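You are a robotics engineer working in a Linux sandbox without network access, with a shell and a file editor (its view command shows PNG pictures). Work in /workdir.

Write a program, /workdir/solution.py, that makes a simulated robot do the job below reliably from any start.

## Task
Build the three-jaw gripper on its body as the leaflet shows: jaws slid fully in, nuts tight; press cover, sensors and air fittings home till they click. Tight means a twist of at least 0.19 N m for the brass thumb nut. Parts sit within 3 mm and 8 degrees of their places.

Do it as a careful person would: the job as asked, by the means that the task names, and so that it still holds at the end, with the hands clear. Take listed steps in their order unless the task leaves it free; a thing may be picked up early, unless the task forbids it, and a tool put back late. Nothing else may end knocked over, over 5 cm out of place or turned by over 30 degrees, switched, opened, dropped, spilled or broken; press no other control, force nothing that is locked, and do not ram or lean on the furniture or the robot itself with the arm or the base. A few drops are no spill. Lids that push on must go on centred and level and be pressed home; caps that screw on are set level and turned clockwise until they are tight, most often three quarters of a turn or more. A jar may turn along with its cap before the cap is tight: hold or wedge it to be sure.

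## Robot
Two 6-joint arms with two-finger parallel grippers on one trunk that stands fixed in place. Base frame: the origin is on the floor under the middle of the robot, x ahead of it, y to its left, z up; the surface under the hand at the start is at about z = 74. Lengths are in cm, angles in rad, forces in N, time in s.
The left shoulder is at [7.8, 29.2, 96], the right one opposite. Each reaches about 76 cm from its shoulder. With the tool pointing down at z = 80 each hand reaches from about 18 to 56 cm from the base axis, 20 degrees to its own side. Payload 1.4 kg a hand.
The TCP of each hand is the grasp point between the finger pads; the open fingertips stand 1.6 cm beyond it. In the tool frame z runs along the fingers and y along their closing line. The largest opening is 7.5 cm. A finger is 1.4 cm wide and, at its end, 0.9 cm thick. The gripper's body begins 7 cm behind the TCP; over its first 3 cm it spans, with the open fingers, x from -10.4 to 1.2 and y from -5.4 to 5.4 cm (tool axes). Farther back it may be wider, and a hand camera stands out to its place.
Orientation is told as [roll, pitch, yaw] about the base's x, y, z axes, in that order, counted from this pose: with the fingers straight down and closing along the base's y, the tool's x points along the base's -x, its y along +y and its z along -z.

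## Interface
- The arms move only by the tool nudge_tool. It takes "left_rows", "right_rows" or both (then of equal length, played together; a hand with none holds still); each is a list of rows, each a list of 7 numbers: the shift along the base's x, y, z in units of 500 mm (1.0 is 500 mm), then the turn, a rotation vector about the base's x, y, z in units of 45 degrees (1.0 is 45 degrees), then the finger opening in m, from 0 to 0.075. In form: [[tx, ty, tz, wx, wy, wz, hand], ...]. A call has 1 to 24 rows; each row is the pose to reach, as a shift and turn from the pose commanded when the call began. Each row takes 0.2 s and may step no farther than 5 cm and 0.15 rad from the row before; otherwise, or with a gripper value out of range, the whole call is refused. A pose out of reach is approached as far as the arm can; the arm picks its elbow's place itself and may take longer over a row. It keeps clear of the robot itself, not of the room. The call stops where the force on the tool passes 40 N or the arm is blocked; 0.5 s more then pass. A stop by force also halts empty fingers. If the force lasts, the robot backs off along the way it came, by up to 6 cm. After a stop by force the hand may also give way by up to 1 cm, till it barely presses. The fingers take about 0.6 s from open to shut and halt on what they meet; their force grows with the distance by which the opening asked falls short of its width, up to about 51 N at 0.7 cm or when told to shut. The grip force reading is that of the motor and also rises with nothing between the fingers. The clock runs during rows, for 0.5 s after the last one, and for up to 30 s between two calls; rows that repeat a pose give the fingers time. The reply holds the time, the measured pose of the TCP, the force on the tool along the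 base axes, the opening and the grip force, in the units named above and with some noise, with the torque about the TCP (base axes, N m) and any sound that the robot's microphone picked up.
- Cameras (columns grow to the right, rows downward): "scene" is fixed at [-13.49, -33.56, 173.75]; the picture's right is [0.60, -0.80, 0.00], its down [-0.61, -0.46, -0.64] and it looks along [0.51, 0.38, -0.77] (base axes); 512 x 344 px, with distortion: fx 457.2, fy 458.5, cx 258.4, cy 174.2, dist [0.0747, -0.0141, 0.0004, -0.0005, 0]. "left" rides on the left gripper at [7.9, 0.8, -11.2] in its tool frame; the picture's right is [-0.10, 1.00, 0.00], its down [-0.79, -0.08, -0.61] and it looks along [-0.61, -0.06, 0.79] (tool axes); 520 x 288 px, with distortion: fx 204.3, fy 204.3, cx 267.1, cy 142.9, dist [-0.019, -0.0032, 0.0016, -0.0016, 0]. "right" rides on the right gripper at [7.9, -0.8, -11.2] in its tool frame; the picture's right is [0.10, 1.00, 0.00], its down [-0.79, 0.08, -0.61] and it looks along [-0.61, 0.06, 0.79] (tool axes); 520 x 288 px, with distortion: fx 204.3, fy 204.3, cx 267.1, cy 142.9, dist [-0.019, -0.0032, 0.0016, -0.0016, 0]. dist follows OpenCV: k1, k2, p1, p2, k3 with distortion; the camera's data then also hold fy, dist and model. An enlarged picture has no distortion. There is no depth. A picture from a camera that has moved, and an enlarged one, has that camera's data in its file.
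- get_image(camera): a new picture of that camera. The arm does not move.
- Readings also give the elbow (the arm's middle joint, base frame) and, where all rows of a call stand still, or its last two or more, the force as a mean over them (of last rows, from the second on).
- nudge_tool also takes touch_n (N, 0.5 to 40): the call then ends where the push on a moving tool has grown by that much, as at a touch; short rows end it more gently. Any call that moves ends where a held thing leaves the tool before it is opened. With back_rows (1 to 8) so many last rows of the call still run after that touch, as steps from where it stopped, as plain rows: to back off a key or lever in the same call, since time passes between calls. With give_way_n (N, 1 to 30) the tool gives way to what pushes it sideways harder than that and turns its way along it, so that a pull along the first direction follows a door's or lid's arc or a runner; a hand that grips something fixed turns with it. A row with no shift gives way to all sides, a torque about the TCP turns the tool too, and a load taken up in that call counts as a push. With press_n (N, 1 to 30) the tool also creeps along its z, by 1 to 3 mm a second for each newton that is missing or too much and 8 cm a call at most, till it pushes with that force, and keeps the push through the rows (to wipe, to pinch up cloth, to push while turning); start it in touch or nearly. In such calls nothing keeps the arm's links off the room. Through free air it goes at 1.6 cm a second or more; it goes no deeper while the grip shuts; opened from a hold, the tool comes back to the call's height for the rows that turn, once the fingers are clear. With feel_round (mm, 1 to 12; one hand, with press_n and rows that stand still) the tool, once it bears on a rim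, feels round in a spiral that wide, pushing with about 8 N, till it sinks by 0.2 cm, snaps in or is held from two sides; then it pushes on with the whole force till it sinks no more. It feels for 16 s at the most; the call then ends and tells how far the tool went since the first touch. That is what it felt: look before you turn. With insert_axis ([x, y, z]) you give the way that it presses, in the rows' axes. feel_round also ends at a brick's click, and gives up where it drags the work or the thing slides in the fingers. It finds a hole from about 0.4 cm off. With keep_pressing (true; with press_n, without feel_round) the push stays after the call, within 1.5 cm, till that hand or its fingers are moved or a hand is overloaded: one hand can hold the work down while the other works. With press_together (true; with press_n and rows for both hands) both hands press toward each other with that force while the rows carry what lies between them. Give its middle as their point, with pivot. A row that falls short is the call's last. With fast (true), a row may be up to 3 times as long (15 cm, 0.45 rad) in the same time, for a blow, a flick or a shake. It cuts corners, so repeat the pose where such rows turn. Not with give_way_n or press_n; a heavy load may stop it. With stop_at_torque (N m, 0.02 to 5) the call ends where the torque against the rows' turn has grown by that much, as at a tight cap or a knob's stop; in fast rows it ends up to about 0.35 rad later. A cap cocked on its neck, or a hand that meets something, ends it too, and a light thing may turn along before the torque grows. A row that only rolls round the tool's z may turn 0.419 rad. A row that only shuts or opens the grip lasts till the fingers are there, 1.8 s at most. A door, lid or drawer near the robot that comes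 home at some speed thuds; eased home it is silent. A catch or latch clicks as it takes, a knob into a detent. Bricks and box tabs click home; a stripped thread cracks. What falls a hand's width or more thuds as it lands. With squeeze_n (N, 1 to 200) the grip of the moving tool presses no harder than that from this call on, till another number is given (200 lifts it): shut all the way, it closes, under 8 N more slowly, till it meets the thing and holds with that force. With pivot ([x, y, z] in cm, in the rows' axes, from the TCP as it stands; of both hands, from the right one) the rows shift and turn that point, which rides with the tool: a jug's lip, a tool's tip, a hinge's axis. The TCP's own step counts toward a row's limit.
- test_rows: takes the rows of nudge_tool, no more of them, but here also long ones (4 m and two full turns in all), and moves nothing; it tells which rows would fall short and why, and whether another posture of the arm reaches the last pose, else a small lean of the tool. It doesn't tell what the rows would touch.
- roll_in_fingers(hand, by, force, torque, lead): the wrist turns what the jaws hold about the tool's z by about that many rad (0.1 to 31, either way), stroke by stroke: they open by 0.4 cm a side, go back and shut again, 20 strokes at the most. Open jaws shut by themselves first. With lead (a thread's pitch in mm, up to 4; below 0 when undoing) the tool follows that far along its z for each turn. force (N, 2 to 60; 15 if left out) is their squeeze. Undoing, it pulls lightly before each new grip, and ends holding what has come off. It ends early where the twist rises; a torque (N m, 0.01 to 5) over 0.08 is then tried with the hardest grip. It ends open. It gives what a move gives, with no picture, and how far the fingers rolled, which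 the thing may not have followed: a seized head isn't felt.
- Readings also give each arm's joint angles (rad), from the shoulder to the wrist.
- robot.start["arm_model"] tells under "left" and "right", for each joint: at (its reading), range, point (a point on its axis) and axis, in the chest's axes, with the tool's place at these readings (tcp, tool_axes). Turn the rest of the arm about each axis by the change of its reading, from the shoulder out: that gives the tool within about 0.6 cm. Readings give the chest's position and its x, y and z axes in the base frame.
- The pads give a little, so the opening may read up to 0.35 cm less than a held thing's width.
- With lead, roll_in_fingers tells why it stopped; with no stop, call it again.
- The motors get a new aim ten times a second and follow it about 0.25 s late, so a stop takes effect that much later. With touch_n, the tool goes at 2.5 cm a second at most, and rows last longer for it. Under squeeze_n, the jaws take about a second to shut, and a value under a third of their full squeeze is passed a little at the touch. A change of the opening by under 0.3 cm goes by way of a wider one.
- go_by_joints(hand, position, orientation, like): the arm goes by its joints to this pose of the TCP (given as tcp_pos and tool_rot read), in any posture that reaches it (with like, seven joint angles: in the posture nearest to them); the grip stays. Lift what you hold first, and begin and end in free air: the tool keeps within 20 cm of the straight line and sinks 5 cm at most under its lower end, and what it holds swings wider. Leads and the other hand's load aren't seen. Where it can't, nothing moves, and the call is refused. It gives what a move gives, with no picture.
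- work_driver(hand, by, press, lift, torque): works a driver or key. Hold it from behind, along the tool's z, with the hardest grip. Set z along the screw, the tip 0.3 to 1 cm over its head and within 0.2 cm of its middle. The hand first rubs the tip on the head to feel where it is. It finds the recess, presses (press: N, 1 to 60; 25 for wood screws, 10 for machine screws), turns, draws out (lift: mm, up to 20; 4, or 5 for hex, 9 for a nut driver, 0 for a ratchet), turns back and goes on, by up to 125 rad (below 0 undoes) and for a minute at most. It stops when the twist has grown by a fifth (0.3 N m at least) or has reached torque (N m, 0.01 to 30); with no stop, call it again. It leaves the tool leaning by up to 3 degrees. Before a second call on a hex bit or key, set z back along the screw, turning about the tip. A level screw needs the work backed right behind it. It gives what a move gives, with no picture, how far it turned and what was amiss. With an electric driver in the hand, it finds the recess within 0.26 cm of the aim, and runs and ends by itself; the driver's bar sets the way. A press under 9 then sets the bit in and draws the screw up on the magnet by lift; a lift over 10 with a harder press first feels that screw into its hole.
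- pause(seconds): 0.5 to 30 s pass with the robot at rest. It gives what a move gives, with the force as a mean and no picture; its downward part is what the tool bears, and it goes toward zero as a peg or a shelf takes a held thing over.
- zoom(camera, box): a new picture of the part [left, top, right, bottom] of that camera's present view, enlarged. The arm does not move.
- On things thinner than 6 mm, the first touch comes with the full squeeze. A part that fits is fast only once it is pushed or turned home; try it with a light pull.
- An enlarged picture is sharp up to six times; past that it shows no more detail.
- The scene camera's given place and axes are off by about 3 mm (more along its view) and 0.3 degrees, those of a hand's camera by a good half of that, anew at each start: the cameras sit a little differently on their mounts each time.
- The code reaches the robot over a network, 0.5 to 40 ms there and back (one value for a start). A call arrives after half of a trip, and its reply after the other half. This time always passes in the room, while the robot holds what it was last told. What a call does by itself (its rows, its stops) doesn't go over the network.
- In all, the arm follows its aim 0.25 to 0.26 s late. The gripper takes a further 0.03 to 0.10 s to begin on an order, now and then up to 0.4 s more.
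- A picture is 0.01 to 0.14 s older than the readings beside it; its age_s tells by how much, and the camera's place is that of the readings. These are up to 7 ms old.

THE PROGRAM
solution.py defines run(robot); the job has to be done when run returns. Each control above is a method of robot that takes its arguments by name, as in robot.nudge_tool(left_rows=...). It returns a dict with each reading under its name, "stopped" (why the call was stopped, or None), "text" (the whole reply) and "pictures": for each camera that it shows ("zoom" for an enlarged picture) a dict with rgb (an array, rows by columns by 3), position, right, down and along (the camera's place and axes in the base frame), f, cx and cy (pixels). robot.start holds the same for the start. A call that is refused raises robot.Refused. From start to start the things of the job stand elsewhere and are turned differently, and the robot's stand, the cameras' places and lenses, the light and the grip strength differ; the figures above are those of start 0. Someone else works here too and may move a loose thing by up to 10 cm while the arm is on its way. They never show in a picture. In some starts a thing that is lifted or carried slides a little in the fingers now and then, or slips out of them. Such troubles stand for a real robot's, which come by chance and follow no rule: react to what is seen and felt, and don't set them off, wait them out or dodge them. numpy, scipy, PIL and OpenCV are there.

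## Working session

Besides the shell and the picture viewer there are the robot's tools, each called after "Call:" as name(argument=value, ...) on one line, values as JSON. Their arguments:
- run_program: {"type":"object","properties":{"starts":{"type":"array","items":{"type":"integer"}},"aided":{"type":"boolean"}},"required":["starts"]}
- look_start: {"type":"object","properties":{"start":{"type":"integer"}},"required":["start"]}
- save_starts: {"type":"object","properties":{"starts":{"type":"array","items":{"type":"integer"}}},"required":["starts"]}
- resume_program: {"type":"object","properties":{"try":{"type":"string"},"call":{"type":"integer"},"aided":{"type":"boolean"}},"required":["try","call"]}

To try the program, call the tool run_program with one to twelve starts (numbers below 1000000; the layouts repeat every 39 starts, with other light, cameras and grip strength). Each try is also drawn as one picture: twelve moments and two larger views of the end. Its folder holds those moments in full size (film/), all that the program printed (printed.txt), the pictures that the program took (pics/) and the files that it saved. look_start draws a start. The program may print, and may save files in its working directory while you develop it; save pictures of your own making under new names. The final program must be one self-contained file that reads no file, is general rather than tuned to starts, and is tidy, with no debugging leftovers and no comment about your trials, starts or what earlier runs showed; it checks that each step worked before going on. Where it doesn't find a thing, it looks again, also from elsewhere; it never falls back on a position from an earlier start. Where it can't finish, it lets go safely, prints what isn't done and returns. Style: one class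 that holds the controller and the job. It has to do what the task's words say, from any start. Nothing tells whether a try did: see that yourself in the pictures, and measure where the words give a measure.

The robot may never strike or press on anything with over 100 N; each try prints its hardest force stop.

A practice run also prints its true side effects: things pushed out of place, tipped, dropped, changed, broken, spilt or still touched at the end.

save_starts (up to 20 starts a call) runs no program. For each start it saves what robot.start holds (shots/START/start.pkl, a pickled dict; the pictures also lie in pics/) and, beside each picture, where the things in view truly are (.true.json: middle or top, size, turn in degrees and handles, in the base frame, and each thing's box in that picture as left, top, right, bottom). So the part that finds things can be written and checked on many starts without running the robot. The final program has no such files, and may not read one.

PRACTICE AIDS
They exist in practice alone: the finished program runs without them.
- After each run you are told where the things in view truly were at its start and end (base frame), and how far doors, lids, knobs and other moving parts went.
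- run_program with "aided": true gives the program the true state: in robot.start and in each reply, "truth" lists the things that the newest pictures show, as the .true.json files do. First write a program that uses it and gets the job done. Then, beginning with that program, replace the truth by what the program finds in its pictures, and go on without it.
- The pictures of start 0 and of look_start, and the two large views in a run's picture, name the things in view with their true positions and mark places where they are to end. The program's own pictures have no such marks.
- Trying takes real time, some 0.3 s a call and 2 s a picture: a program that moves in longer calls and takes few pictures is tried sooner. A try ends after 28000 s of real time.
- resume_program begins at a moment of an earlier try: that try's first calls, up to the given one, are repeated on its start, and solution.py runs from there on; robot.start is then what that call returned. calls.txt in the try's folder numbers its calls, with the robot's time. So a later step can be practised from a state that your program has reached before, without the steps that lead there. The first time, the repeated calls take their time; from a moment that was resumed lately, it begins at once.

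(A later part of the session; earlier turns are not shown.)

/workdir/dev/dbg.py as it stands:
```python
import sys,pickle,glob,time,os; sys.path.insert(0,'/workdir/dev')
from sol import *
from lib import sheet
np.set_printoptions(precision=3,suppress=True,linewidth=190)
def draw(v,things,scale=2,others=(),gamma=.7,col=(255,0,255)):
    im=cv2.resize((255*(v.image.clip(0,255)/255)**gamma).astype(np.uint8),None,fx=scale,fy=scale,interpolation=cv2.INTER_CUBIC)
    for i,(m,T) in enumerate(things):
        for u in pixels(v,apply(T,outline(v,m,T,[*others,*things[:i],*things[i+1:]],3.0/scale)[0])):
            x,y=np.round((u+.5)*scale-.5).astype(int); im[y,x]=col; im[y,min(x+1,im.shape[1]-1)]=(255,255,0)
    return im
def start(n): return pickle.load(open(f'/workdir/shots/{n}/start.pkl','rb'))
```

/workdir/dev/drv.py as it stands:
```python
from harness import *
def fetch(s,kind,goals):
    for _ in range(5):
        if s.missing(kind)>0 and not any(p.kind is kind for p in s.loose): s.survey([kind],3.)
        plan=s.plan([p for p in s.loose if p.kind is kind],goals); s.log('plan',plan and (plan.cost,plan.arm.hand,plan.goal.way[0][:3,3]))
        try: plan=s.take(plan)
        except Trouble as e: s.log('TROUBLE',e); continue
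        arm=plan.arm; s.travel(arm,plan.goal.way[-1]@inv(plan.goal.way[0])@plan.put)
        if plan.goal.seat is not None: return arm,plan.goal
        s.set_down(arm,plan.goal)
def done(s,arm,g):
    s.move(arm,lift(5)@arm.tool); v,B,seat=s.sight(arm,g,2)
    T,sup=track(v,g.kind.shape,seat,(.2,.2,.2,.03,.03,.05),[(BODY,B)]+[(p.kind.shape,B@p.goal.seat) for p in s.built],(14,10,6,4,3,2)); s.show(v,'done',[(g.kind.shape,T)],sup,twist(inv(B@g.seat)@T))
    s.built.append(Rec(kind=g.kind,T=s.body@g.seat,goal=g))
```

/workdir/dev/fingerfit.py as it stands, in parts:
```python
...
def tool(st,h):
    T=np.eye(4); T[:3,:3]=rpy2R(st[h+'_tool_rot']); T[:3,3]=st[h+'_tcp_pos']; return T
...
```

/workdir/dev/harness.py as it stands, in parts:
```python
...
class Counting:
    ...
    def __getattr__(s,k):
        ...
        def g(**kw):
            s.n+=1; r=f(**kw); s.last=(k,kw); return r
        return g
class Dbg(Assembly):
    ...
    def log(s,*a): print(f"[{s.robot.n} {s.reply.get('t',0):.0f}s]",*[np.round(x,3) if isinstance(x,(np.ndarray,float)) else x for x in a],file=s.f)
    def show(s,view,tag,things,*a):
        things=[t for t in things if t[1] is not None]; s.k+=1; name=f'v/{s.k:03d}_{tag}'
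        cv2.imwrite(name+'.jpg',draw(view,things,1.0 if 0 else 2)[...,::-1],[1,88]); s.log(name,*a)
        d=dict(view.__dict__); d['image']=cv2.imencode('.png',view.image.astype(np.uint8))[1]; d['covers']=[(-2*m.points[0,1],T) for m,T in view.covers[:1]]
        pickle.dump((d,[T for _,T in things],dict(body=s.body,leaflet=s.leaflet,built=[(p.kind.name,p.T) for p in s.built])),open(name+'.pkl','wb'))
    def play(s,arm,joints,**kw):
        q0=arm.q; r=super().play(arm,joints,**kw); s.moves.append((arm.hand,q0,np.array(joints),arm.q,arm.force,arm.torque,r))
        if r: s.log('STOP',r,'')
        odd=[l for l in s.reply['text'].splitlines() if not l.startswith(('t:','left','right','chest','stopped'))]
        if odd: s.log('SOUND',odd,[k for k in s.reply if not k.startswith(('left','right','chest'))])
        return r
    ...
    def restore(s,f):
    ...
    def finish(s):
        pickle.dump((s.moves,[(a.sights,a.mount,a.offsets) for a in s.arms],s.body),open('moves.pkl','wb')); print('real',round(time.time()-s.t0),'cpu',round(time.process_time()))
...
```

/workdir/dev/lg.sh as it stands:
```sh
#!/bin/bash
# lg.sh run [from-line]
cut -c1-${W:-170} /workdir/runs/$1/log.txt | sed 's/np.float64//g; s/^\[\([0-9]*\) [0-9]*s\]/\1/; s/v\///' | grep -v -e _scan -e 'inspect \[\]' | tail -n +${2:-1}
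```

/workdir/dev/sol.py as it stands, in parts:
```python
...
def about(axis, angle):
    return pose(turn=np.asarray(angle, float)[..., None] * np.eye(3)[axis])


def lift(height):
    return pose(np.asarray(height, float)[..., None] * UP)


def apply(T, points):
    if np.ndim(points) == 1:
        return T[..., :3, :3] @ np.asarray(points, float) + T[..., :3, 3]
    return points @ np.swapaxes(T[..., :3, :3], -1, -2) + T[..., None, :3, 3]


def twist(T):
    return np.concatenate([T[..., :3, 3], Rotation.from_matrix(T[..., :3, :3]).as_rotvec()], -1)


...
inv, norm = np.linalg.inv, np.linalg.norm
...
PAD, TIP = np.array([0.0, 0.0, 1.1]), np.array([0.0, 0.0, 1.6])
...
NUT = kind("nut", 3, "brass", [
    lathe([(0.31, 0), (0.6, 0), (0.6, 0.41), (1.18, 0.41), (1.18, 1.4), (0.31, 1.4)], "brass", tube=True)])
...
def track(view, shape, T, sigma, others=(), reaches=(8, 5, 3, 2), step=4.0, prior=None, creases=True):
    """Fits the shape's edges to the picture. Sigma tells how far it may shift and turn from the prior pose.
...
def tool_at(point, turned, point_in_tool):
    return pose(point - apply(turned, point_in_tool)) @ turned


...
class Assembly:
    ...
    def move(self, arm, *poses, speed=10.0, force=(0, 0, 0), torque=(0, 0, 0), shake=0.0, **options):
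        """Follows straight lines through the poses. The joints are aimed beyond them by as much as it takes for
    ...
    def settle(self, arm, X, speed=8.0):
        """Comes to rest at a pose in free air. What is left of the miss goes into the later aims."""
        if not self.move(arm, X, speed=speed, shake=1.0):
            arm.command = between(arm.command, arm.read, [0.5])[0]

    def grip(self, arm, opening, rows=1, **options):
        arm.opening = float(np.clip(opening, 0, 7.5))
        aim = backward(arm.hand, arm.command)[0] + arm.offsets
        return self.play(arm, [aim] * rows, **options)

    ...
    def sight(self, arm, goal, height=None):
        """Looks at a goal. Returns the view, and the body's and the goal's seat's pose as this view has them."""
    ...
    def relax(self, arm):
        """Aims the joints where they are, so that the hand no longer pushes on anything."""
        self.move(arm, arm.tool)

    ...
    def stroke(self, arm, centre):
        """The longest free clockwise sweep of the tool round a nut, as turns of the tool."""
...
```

```bash
cd /workdir && dev/lg.sh 028_start12 | grep -v _body
```

```text
1 162_held 0.655 [ 0.056  0.009 -0.012  0.002  0.006  0.004] [-0.034  0.005  1.259]
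2 164_stack 0.521 [ 0.025  0.074 -0.02  -0.004  0.     0.   ]
4 165_held 0.672 [ 0.013 -0.024 -0.029 -0.014  0.001 -0.045] [-0.018  0.001  1.231]
5 167_stack 0.507 [ 0.031  0.073 -0.017 -0.002 -0.     0.004]
6 dip [-0.057 -0.065 -0.255] [2.9 1.9 4.4]
9 169_stack 0.33 [ 0.046  0.036 -0.004 -0.    -0.     0.   ]
9 170_nut 0.746 [ 0.001  0.052  0.56   0.012  0.015 -0.006]
9 stroke 39 [-0.134  0.066 -0.989]
12 172_stack 0.396 [ 0.002 -0.027 -0.004 -0.    -0.    -0.002]
12 173_nut 0.713 [-0.007 -0.001  0.678 -0.018  0.034  0.007]
14 175_stack 0.393 [-0.004 -0.024 -0.009  0.     0.    -0.003]
14 176_nut 0.711 [-0.004  0.008  0.664 -0.022  0.033 -0.003]
15 grip 2.39 13.6 [-0.081  0.225  0.405]
18 turned [0.12 0.08 0.08] [0.046 0.122 1.904]
24 178_stack 0.378 [ 0.053 -0.033 -0.002  0.     0.001 -0.017]
24 179_nut 0.736 [-0.036 -0.031  0.575 -0.021  0.03   0.002]
25 grip 2.42 11.3 [ 0.037 -0.095  0.184]
28 turned [0.14 0.17 0.12] [0.082 0.135 1.666]
34 181_stack 0.38 [ 0.053 -0.033 -0.001  0.     0.001 -0.017]
34 182_nut 0.757 [-0.024 -0.021  0.494 -0.021  0.031 -0.004]
35 grip 2.45 13.8 [-0.174 -0.199 -0.598]
38 turned [0.12 0.08 0.08] [-0.021  0.128  0.885]
44 184_stack 0.396 [ 0.17  -0.022 -0.003 -0.001 -0.001 -0.009]
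44 185_nut 0.724 [-0.095 -0.01   0.4   -0.017  0.027 -0.002]
45 grip 2.42 11.2 [-0.036 -0.208  0.022]
48 turned [0.08 0.12 0.07] [0.052 0.049 1.385]
54 187_stack 0.374 [ 0.055 -0.017 -0.    -0.001  0.001 -0.009]
54 188_nut 0.713 [-0.036 -0.029  0.368 -0.019  0.03   0.003]
55 grip 2.42 11.7 [-0.097  0.066 -0.122]
58 turned [0.08 0.11 0.05] [-0.135  0.099  1.15 ]
64 190_stack 0.368 [ 0.043 -0.021 -0.003 -0.001 -0.    -0.014]
64 191_nut 0.749 [-0.014 -0.02   0.307 -0.015  0.03   0.002]
65 grip 2.42 7.2 [-0.088  0.012  0.128]
68 turned [0.08 0.09 0.08] [-0.032  0.128  1.303]
74 193_stack 0.408 [ 0.067 -0.016  0.001 -0.     0.002 -0.011]
74 194_nut 0.773 [-0.036 -0.011  0.229 -0.017  0.028 -0.005]
75 grip 2.39 12.0 [-0.003 -0.028 -0.099]
78 turned [0.11 0.08 0.05] [-0.033  0.085  1.06 ]
84 196_stack 0.484 [ 0.071 -0.037  0.005 -0.002  0.002 -0.012]
84 197_nut 0.719 [-0.057 -0.021  0.178 -0.012  0.029  0.   ]
85 grip 2.44 8.1 [ 0.027 -0.02   0.016]
88 turned [0.09 0.12 0.09] [0.053 0.116 1.09 ]
94 199_stack 0.425 [ 0.074 -0.023  0.005 -0.001  0.003 -0.013]
94 200_nut 0.724 [-0.043 -0.01   0.103 -0.021  0.025 -0.008]
95 grip 2.42 12.7 [ 0.015 -0.132 -0.112]
103 turned [0.05 0.11 0.1  0.13 0.09 0.09 0.1  0.09] [0.045 0.111 0.911]
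109 202_stack 0.451 [ 0.088 -0.03   0.002 -0.001  0.002 -0.011]
109 203_nut 0.728 [-0.04   0.004  0.025 -0.014  0.029  0.001]
110 grip 2.41 12.4 [-0.069  0.02   0.191]
118 turned [0.1  0.05 0.1  0.09 0.12 0.11 0.09 0.14] [0.05  0.154 1.053]
124 205_stack 0.454 [ 0.089 -0.026  0.003 -0.001  0.001 -0.012]
124 206_nut 0.734 [-0.045  0.002 -0.019 -0.014  0.029 -0.002]
125 grip 2.41 7.4 [-0.008  0.015 -0.029]
128 STOP stopped in row 5 (right hand): the held thing left the tool; the commanded pose is now the measured one 
133 turned [ 0.18  0.14 -0.01  0.07  0.11  0.05  0.11  0.1 ] [0.353 1.852 0.736]
135 STOP stopped in row 1 (right hand): the force on the tool passed its limit at 56 N (the readings are from after the stop); the commanded pose is now the measur
135 SOUND ['stops so far: 1, the hardest at 56 N'] ['stopped', 'text', 't', 'stops so far', 'stopped in row 1 (right hand)', 'pictures']
137 SOUND ['stops so far: 1, the hardest at 56 N'] ['stopped', 'text', 't', 'stops so far', 'pictures']
138 SOUND ['stops so far: 1, the hardest at 56 N'] ['stopped', 'text', 't', 'stops so far', 'pictures']
139 208_stack 0.348 [ 0.94  -0.021 -0.002  0.001 -0.    -0.006]
139 209_nut 0.779 [ 0.11  -0.063  0.043 -0.013  0.034 -0.001]
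140 STOP stopped in row 2 (right hand): the held thing left the tool; the commanded pose is now the measured one 
140 SOUND ['stops so far: 1, the hardest at 56 N'] ['stopped', 'text', 't', 'stops so far', 'stopped in row 2 (right hand)', 'pictures']
140 grip 0.0 0.1 [ 1.298 -0.597 -0.493]
141 STOP stopped in row 1 (right hand): the held thing left the tool; the commanded pose is now the measured one 
141 SOUND ['stops so far: 1, the hardest at 56 N'] ['stopped', 'text', 't', 'stops so far', 'stopped in row 1 (right hand)', 'pictures']
142 SOUND ['stops so far: 1, the hardest at 56 N'] ['stopped', 'text', 't', 'stops so far', 'pictures']
143 SOUND ['stops so far: 1, the hardest at 56 N'] ['stopped', 'text', 't', 'stops so far', 'pictures']
144 SOUND ['stops so far: 1, the hardest at 56 N'] ['stopped', 'text', 't', 'stops so far', 'pictures']
145 SOUND ['stops so far: 1, the hardest at 56 N'] ['stopped', 'text', 't', 'stops so far', 'pictures']
146 SOUND ['stops so far: 1, the hardest at 56 N'] ['stopped', 'text', 't', 'stops so far', 'pictures']
147 SOUND ['stops so far: 1, the hardest at 56 N'] ['stopped', 'text', 't', 'stops so far', 'pictures']
148 SOUND ['stops so far: 1, the hardest at 56 N'] ['stopped', 'text', 't', 'stops so far', 'pictures']
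148 turned [-0.04  0.1   0.08  0.04  0.08  0.06  0.07  0.1 ] [0.011 1.916 0.861]
149 SOUND ['stops so far: 1, the hardest at 56 N'] ['stopped', 'text', 't', 'stops so far', 'pictures']
150 SOUND ['stops so far: 1, the hardest at 56 N'] ['stopped', 'text', 't', 'stops so far', 'pictures']
152 SOUND ['stops so far: 1, the hardest at 56 N'] ['stopped', 'text', 't', 'stops so far', 'pictures']
153 SOUND ['stops so far: 1, the hardest at 56 N'] ['stopped', 'text', 't', 'stops so far', 'pictures']
154 211_stack 0.275 [ 0.913 -0.007  0.001  0.     0.    -0.002]
154 212_nut 0.111 [-0.002  0.011  0.154  0.     0.002 -0.004]
155 SOUND ['stops so far: 1, the hardest at 56 N'] ['stopped', 'text', 't', 'stops so far', 'pictures']
155 grip 2.44 6.1 [ 0.09   0.118 -0.029]
156 STOP stopped in row 11 (right hand): the held thing left the tool; the commanded pose is now the measured one 
156 SOUND ['stops so far: 1, the hardest at 56 N'] ['stopped', 'text', 't', 'stops so far', 'stopped in row 11 (right hand)', 'pictures']
157 SOUND ['stops so far: 1, the hardest at 56 N'] ['stopped', 'text', 't', 'stops so far', 'pictures']
158 SOUND ['stops so far: 1, the hardest at 56 N'] ['stopped', 'text', 't', 'stops so far', 'pictures']
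158 turned [-0.08  0.1   0.09] [0.011 1.832 0.827]
159 SOUND ['stops so far: 1, the hardest at 56 N'] ['stopped', 'text', 't', 'stops so far', 'pictures']
160 SOUND ['stops so far: 1, the hardest at 56 N'] ['stopped', 'text', 't', 'stops so far', 'pictures']
162 SOUND ['stops so far: 1, the hardest at 56 N'] ['stopped', 'text', 't', 'stops so far', 'pictures']
163 SOUND ['stops so far: 1, the hardest at 56 N'] ['stopped', 'text', 't', 'stops so far', 'pictures']
164 214_stack 0.287 [ 0.924 -0.019 -0.001  0.001  0.001 -0.004]
164 215_nut 0.172 [ 0.047 -0.025  0.325  0.002  0.009 -0.004]
165 SOUND ['stops so far: 1, the hardest at 56 N'] ['stopped', 'text', 't', 'stops so far', 'pictures']
165 grip 2.41 12.2 [ 0.166  0.054 -0.443]
166 STOP stopped in row 11 (right hand): the held thing left the tool; the commanded pose is now the measured one 
166 SOUND ['stops so far: 1, the hardest at 56 N'] ['stopped', 'text', 't', 'stops so far', 'stopped in row 11 (right hand)', 'pictures']
167 STOP stopped in row 1 (right hand): the held thing left the tool; the commanded pose is now the measured one 
167 SOUND ['stops so far: 1, the hardest at 56 N'] ['stopped', 'text', 't', 'stops so far', 'stopped in row 1 (right hand)', 'pictures']
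168 SOUND ['stops so far: 1, the hardest at 56 N'] ['stopped', 'text', 't', 'stops so far', 'pictures']
168 turned [-0.03 -0.02  0.1 ] [-0.142  1.826  0.847]
169 SOUND ['stops so far: 1, the hardest at 56 N'] ['stopped', 'text', 't', 'stops so far', 'pictures']
170 SOUND ['stops so far: 1, the hardest at 56 N'] ['stopped', 'text', 't', 'stops so far', 'pictures']
172 SOUND ['stops so far: 1, the hardest at 56 N'] ['stopped', 'text', 't', 'stops so far', 'pictures']
173 SOUND ['stops so far: 1, the hardest at 56 N'] ['stopped', 'text', 't', 'stops so far', 'pictures']
174 217_stack 0.272 [ 0.511 -0.015 -0.003  0.    -0.    -0.005]
174 218_nut 0.13 [ 0.    -0.018  0.317 -0.001 -0.003 -0.003]
175 SOUND ['stops so far: 1, the hardest at 56 N'] ['stopped', 'text', 't', 'stops so far', 'pictures']
175 grip 2.41 12.8 [-0.167  0.437 -0.458]
176 STOP stopped in row 11 (right hand): the held thing left the tool; the commanded pose is now the measured one 
176 SOUND ['stops so far: 1, the hardest at 56 N'] ['stopped', 'text', 't', 'stops so far', 'stopped in row 11 (right hand)', 'pictures']
177 SOUND ['stops so far: 1, the hardest at 56 N'] ['stopped', 'text', 't', 'stops so far', 'pictures']
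178 SOUND ['stops so far: 1, the hardest at 56 N'] ['stopped', 'text', 't', 'stops so far', 'pictures']
178 turned [-0.07  0.08  0.06] [-0.354  1.764  0.876]
179 SOUND ['stops so far: 1, the hardest at 56 N'] ['stopped', 'text', 't', 'stops so far', 'pictures']
180 SOUND ['stops so far: 1, the hardest at 56 N'] ['stopped', 'text', 't', 'stops so far', 'pictures']
182 SOUND ['stops so far: 1, the hardest at 56 N'] ['stopped', 'text', 't', 'stops so far', 'pictures']
183 SOUND ['stops so far: 1, the hardest at 56 N'] ['stopped', 'text', 't', 'stops so far', 'pictures']
184 220_stack 0.286 [ 0.93  -0.027 -0.003  0.     0.    -0.014]
184 221_nut 0.705 [ 0.159 -0.153  0.281 -0.015  0.055 -0.008]
185 SOUND ['stops so far: 1, the hardest at 56 N'] ['stopped', 'text', 't', 'stops so far', 'pictures']
185 grip 2.31 12.7 [ 0.374 -0.253 -0.62 ]
186 STOP stopped in row 8 (right hand): the held thing left the tool; the commanded pose is now the measured one 
186 SOUND ['stops so far: 1, the hardest at 56 N'] ['stopped', 'text', 't', 'stops so far', 'stopped in row 8 (right hand)', 'pictures']
187 SOUND ['stops so far: 1, the hardest at 56 N'] ['stopped', 'text', 't', 'stops so far', 'pictures']
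188 SOUND ['stops so far: 1, the hardest at 56 N'] ['stopped', 'text', 't', 'stops so far', 'pictures']
188 turned [-0.06  0.07  0.09] [-0.198  1.943  0.896]
189 SOUND ['stops so far: 1, the hardest at 56 N'] ['stopped', 'text', 't', 'stops so far', 'pictures']
190 SOUND ['stops so far: 1, the hardest at 56 N'] ['stopped', 'text', 't', 'stops so far', 'pictures']
192 SOUND ['stops so far: 1, the hardest at 56 N'] ['stopped', 'text', 't', 'stops so far', 'pictures']
193 223_stack 0.259 [ 0.917 -0.001  0.001 -0.     0.    -0.003]
193 224_nut 0.157 [-0.031  0.045  0.377 -0.002 -0.003  0.002]
193 CHECKPOINT f
```

```bash
cd /workdir && sed -n 425,432p runs/028_start12/calls.txt; python3 - <<'E'
p='dev/harness.py'; s=open(p).read()
a=s.index("        odd=[l"); b=s.index("        return r\n    def checkpoint")
s=s[:a]+"        if s.reply.get('heard'): s.log('HEARD',s.reply['heard'])\n"+s[b:]
s=s.replace("if r: s.log('STOP',r,'')","if r: s.log('STOP',r[:110])")
open(p,'w').write(s)
E
cat > solution.py <<'E'
import sys; sys.path.insert(0,'/workdir/dev')
from drv import *
def see(s,arm,g,h):
    v,B,seat=s.sight(arm,g)
    T,sup=track(v,NUT.shape,seat@lift(h),(.1,.1,.3,.03,.03,.05),[],(14,10,6,4,3,2)); s.show(v,'nut',[(NUT.shape,T)],sup,twist(inv(seat)@T))
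    return seat,twist(inv(seat)@T)[2]
def run(robot):
    s=Dbg(robot); s.restore('027_start12/cp_e.pkl'); g=s.g; arm=s.arms[1]; arm.held=None; arm.opening=3.6; arm.command=arm.read; arm.aim=arm.q
    try:
        seat,h=see(s,arm,g,.05)
        turns=s.stroke(arm,apply(seat,(0,0,h+1.))); s.log('stroke',len(turns),turns[0][:3,2]); done=0
        for n in range(4):
            poses=tool_at(apply(seat,(0,0,h+1.)),turns,PAD)
            s.settle(arm,poses[0]); seat,h=see(s,arm,g,h); poses=tool_at(apply(seat,(0,0,h+1.)),turns,PAD)
            s.grip(arm,0,2,squeeze_n=200); s.log('grip',arm.width,s.reply['right_finger_force'],apply(arm.tool,PAD)-apply(poses[0],PAD))
            poses=tool_at(apply(seat,(0,0,h+1.)),about(2,-np.arange(0,.1*len(turns)-.1,.05))@turns[0],PAD)
            for k,P in enumerate(poses[1:]):
                st=s.move(arm,P,force=seat[:3,:3]@(-.7,0,-1.))
                if k%8==0 or arm.torque[2]>.16 or st: s.log(k,round(arm.torque[2],2),round(twist(arm.tool@inv(P))[5],3),apply(inv(seat)@arm.tool,PAD),arm.width,arm.force)
                done+=arm.torque[2]>.2
                if st or done>22 or arm.torque[2]>1.3: done=99; break
            s.relax(arm); s.log('relaxed',arm.torque); s.grip(arm,3.6,2)
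            if done>22: break
            s.move(arm,*poses[k::-2])
        see(s,arm,g,h)
    except Exception: traceback.print_exc(file=sys.stdout)
    s.finish()
E
```

```text
425 672.5 s nudge_tool
426 678.0 s nudge_tool
427 679.9 s nudge_tool
428 682.6 s nudge_tool
429 682.6 s zoom
430 685.5 s nudge_tool
431 687.0 s nudge_tool
432 688.5 s nudge_tool
```

Call:
resume_program(try="028_start12", call=427)

```text
start 12: the program ran to its end; ended at 778 s after 119 calls; force stops 0; side effects: none; picture: runs/029_start12/film.png
truly, at the start (base frame, cm): red buffer ring middle [35.5, 21.6, 74.6], turned 115.0 degrees; steel piston middle [38.9, 12.9, 75.7], turned 12.0 degrees; dark steel jaw middle [26.2, 7.2, 76.9], turned -152.0 degrees; blue stepped block middle [48.8, 32.1, 75.1], turned 33.0 degrees; green grip sleeve middle [42.3, -34.7, 75.1], turned 52.0 degrees; dark steel jaw middle [35.0, 47.5, 76.9], turned -175.0 degrees; blue stepped block middle [53.6, 12.6, 75.1], turned -51.0 degrees; green grip sleeve middle [63.9, -35.9, 75.1], turned 7.0 degrees; dark steel jaw middle [55.4, -0.7, 76.9], turned 147.0 degrees; blue stepped block middle [33.1, 34.1, 75.1], turned -12.0 degrees; green grip sleeve middle [54.5, -11.6, 75.1], turned -166.0 degrees; black round cover middle [23.5, -5.1, 74.7], turned 3.0 degrees; brass thumb nut middle [29.7, -36.6, 74.7], turned 12.0 degrees; brass thumb nut middle [38.0, -14.5, 74.7], turned 146.0 degrees; brass thumb nut middle [23.5, -24.8, 74.7], turned -152.0 degrees; orange sensor middle [42.4, -15.0, 76.7], turned -63.0 degrees
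truly, at the end (base frame, cm): steel piston middle [44.0, 0.0, 79.1], turned 82.0 degrees; dark steel jaw middle [42.4, -2.9, 81.1], turned -120.0 degrees; blue stepped block middle [41.8, 3.8, 80.8], turned 119.0 degrees; green grip sleeve middle [42.0, 3.4, 82.2], turned -105.0 degrees; dark steel jaw middle [42.4, 2.8, 81.1], turned 119.0 degrees; blue stepped block middle [53.6, 12.6, 75.1], turned -51.0 degrees; green grip sleeve middle [63.9, -35.9, 75.1], turned 7.0 degrees; dark steel jaw middle [50.8, 0.7, 81.1], turned 34.0 degrees; blue stepped block middle [33.1, 34.1, 75.1], turned -12.0 degrees; green grip sleeve middle [54.5, -11.6, 75.1], turned -166.0 degrees; black round cover middle [23.5, -5.1, 74.7], turned 3.0 degrees; brass thumb nut middle [29.7, -36.6, 74.7], turned 12.0 degrees; brass thumb nut middle [42.1, 3.4, 84.0], turned 39.0 degrees; orange sensor middle [56.7, -25.8, 76.7], turned 136.0 degrees; blue air fitting middle [30.1, -7.9, 76.0], turned -22.0 degrees; leaflet middle [73.9, -4.0, 87.3], turned -90.0 degrees
real 210 cpu 6
```

```bash
cd /workdir && dev/lg.sh 029_start12 | grep -v _body | head -90
```

```text
1 163_stack 0.381 [ 0.042 -0.03  -0.001 -0.    -0.    -0.009]
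1 164_nut 0.723 [-0.009 -0.017  0.072 -0.015  0.032 -0.009]
1 stroke 39 [-0.134  0.066 -0.989]
3 166_stack 0.389 [ 0.045 -0.013 -0.002 -0.    -0.    -0.009]
3 167_nut 0.73 [ 0.005 -0.006  0.045 -0.017  0.031 -0.002]
4 grip 2.31 55.1 [ 0.219 -0.249  0.665]
5 0 0.07 0.01 [-0.232 -0.064  1.584] 2.31 [-6.  -7.4 -0.2]
13 8 0.09 0.005 [-0.41  -0.04   1.605] 2.31 [1.8 1.  2.6]
21 16 0.13 -0.001 [-0.524  0.07   1.6  ] 2.31 [2.5 2.6 2.8]
29 24 0.13 0.003 [-0.471  0.261  1.588] 2.31 [4.4 2.6 2.9]
37 32 0.09 0.008 [-0.337  0.413  1.571] 2.31 [-5.9 -4.5 -0.8]
45 40 0.11 0.008 [-0.171  0.452  1.543] 2.31 [-7.1 -4.7  1.1]
53 48 0.1 0.009 [0.007 0.409 1.576] 2.31 [2.5 3.1 2.7]
61 56 0.1 0.014 [0.146 0.333 1.562] 2.31 [6.  7.2 2.5]
69 64 0.08 0.014 [0.275 0.229 1.562] 2.31 [5.2 6.8 1.7]
77 72 0.07 0.019 [0.314 0.117 1.536] 2.31 [1.9 3.9 0.8]
80 relaxed [ 0.06 -0.07  0.01]
85 169_stack 0.439 [ 0.059  0.002 -0.    -0.001  0.001 -0.002]
85 170_nut 0.755 [-0.026 -0.04  -0.005 -0.014  0.029  0.002]
86 grip 2.3 55.3 [ 0.153 -0.19   0.237]
87 0 0.04 0.003 [-0.274 -0.006  1.177] 2.3 [-4.2 -5.2  0.1]
89 2 0.17 0.012 [-0.277  0.022  1.199] 2.3 [-2.  -2.1  0.2]
93 6 0.21 0.014 [-0.382  0.01   1.165] 2.3 [-4.5 -4.4  1.1]
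94 7 0.18 0.018 [-0.319  0.06   1.144] 2.3 [-6.  -8.2 -0.9]
95 8 0.31 0.021 [-0.296  0.058  1.174] 2.3 [-0.3 -1.8 -0.6]
96 9 0.23 0.023 [-0.374  0.049  1.146] 2.3 [-4.9 -4.   0.3]
97 10 0.28 0.024 [-0.382  0.058  1.147] 2.3 [-3.7 -4.6 -0.5]
98 11 0.36 0.025 [-0.457  0.01   1.188] 2.3 [5.2 3.9 1.3]
99 12 0.34 0.029 [-0.399  0.043  1.128] 2.3 [-7.8 -8.6  0. ]
100 13 0.41 0.031 [-0.426  0.027  1.119] 2.31 [-10.2 -10.6  -0.7]
101 14 0.31 0.032 [-0.43   0.011  1.12 ] 2.35 [-6.8 -7.1  0.1]
102 15 0.4 0.037 [-0.456  0.02   1.121] 2.31 [-6.1 -7.5 -0.3]
103 16 0.47 0.038 [-0.456 -0.008  1.151] 2.31 [4.7 4.5 2.3]
104 17 0.45 0.049 [-0.443 -0.002  1.15 ] 2.31 [1.  1.8 1.6]
105 18 0.49 0.052 [-0.442  0.018  1.131] 2.31 [-6.9 -6.2 -0.1]
106 19 0.53 0.052 [-0.432  0.048  1.14 ] 2.31 [-3.4 -2.9  0.4]
107 20 0.59 0.058 [-0.422  0.045  1.132] 2.32 [-7.5 -7.7 -0.3]
108 21 0.56 0.063 [-0.361  0.067  1.161] 2.32 [-2.8 -3.6  0.2]
109 22 0.6 0.062 [-0.341  0.059  1.15 ] 2.35 [-3.1 -3.7  0.5]
110 23 0.53 0.06 [-0.32   0.013  1.129] 2.35 [-2.6 -2.5  0.9]
111 24 0.49 0.053 [-0.323  0.033  1.138] 2.35 [-4.4 -3.5  0.1]
112 25 0.37 0.044 [-0.341  0.05   1.147] 2.35 [-2.9 -2.3 -0.5]
113 26 0.34 0.035 [-0.362  0.105  1.167] 2.36 [-2.5 -2.5  0.5]
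114 27 0.32 0.024 [-0.378  0.127  1.167] 2.36 [-7.6 -7.1  0. ]
115 28 0.37 0.033 [-0.355  0.101  1.146] 2.35 [-8.6 -6.9 -0.5]
116 29 0.47 0.041 [-0.319  0.034  1.185] 2.35 [4.6 5.6 2.5]
117 relaxed [ 0.01  0.02 -0.02]
119 172_stack 0.369 [ 0.051  0.025 -0.002  0.     0.    -0.01 ]
119 173_nut 0.739 [ 0.009  0.024 -0.033  0.019  0.026 -0.003]
```

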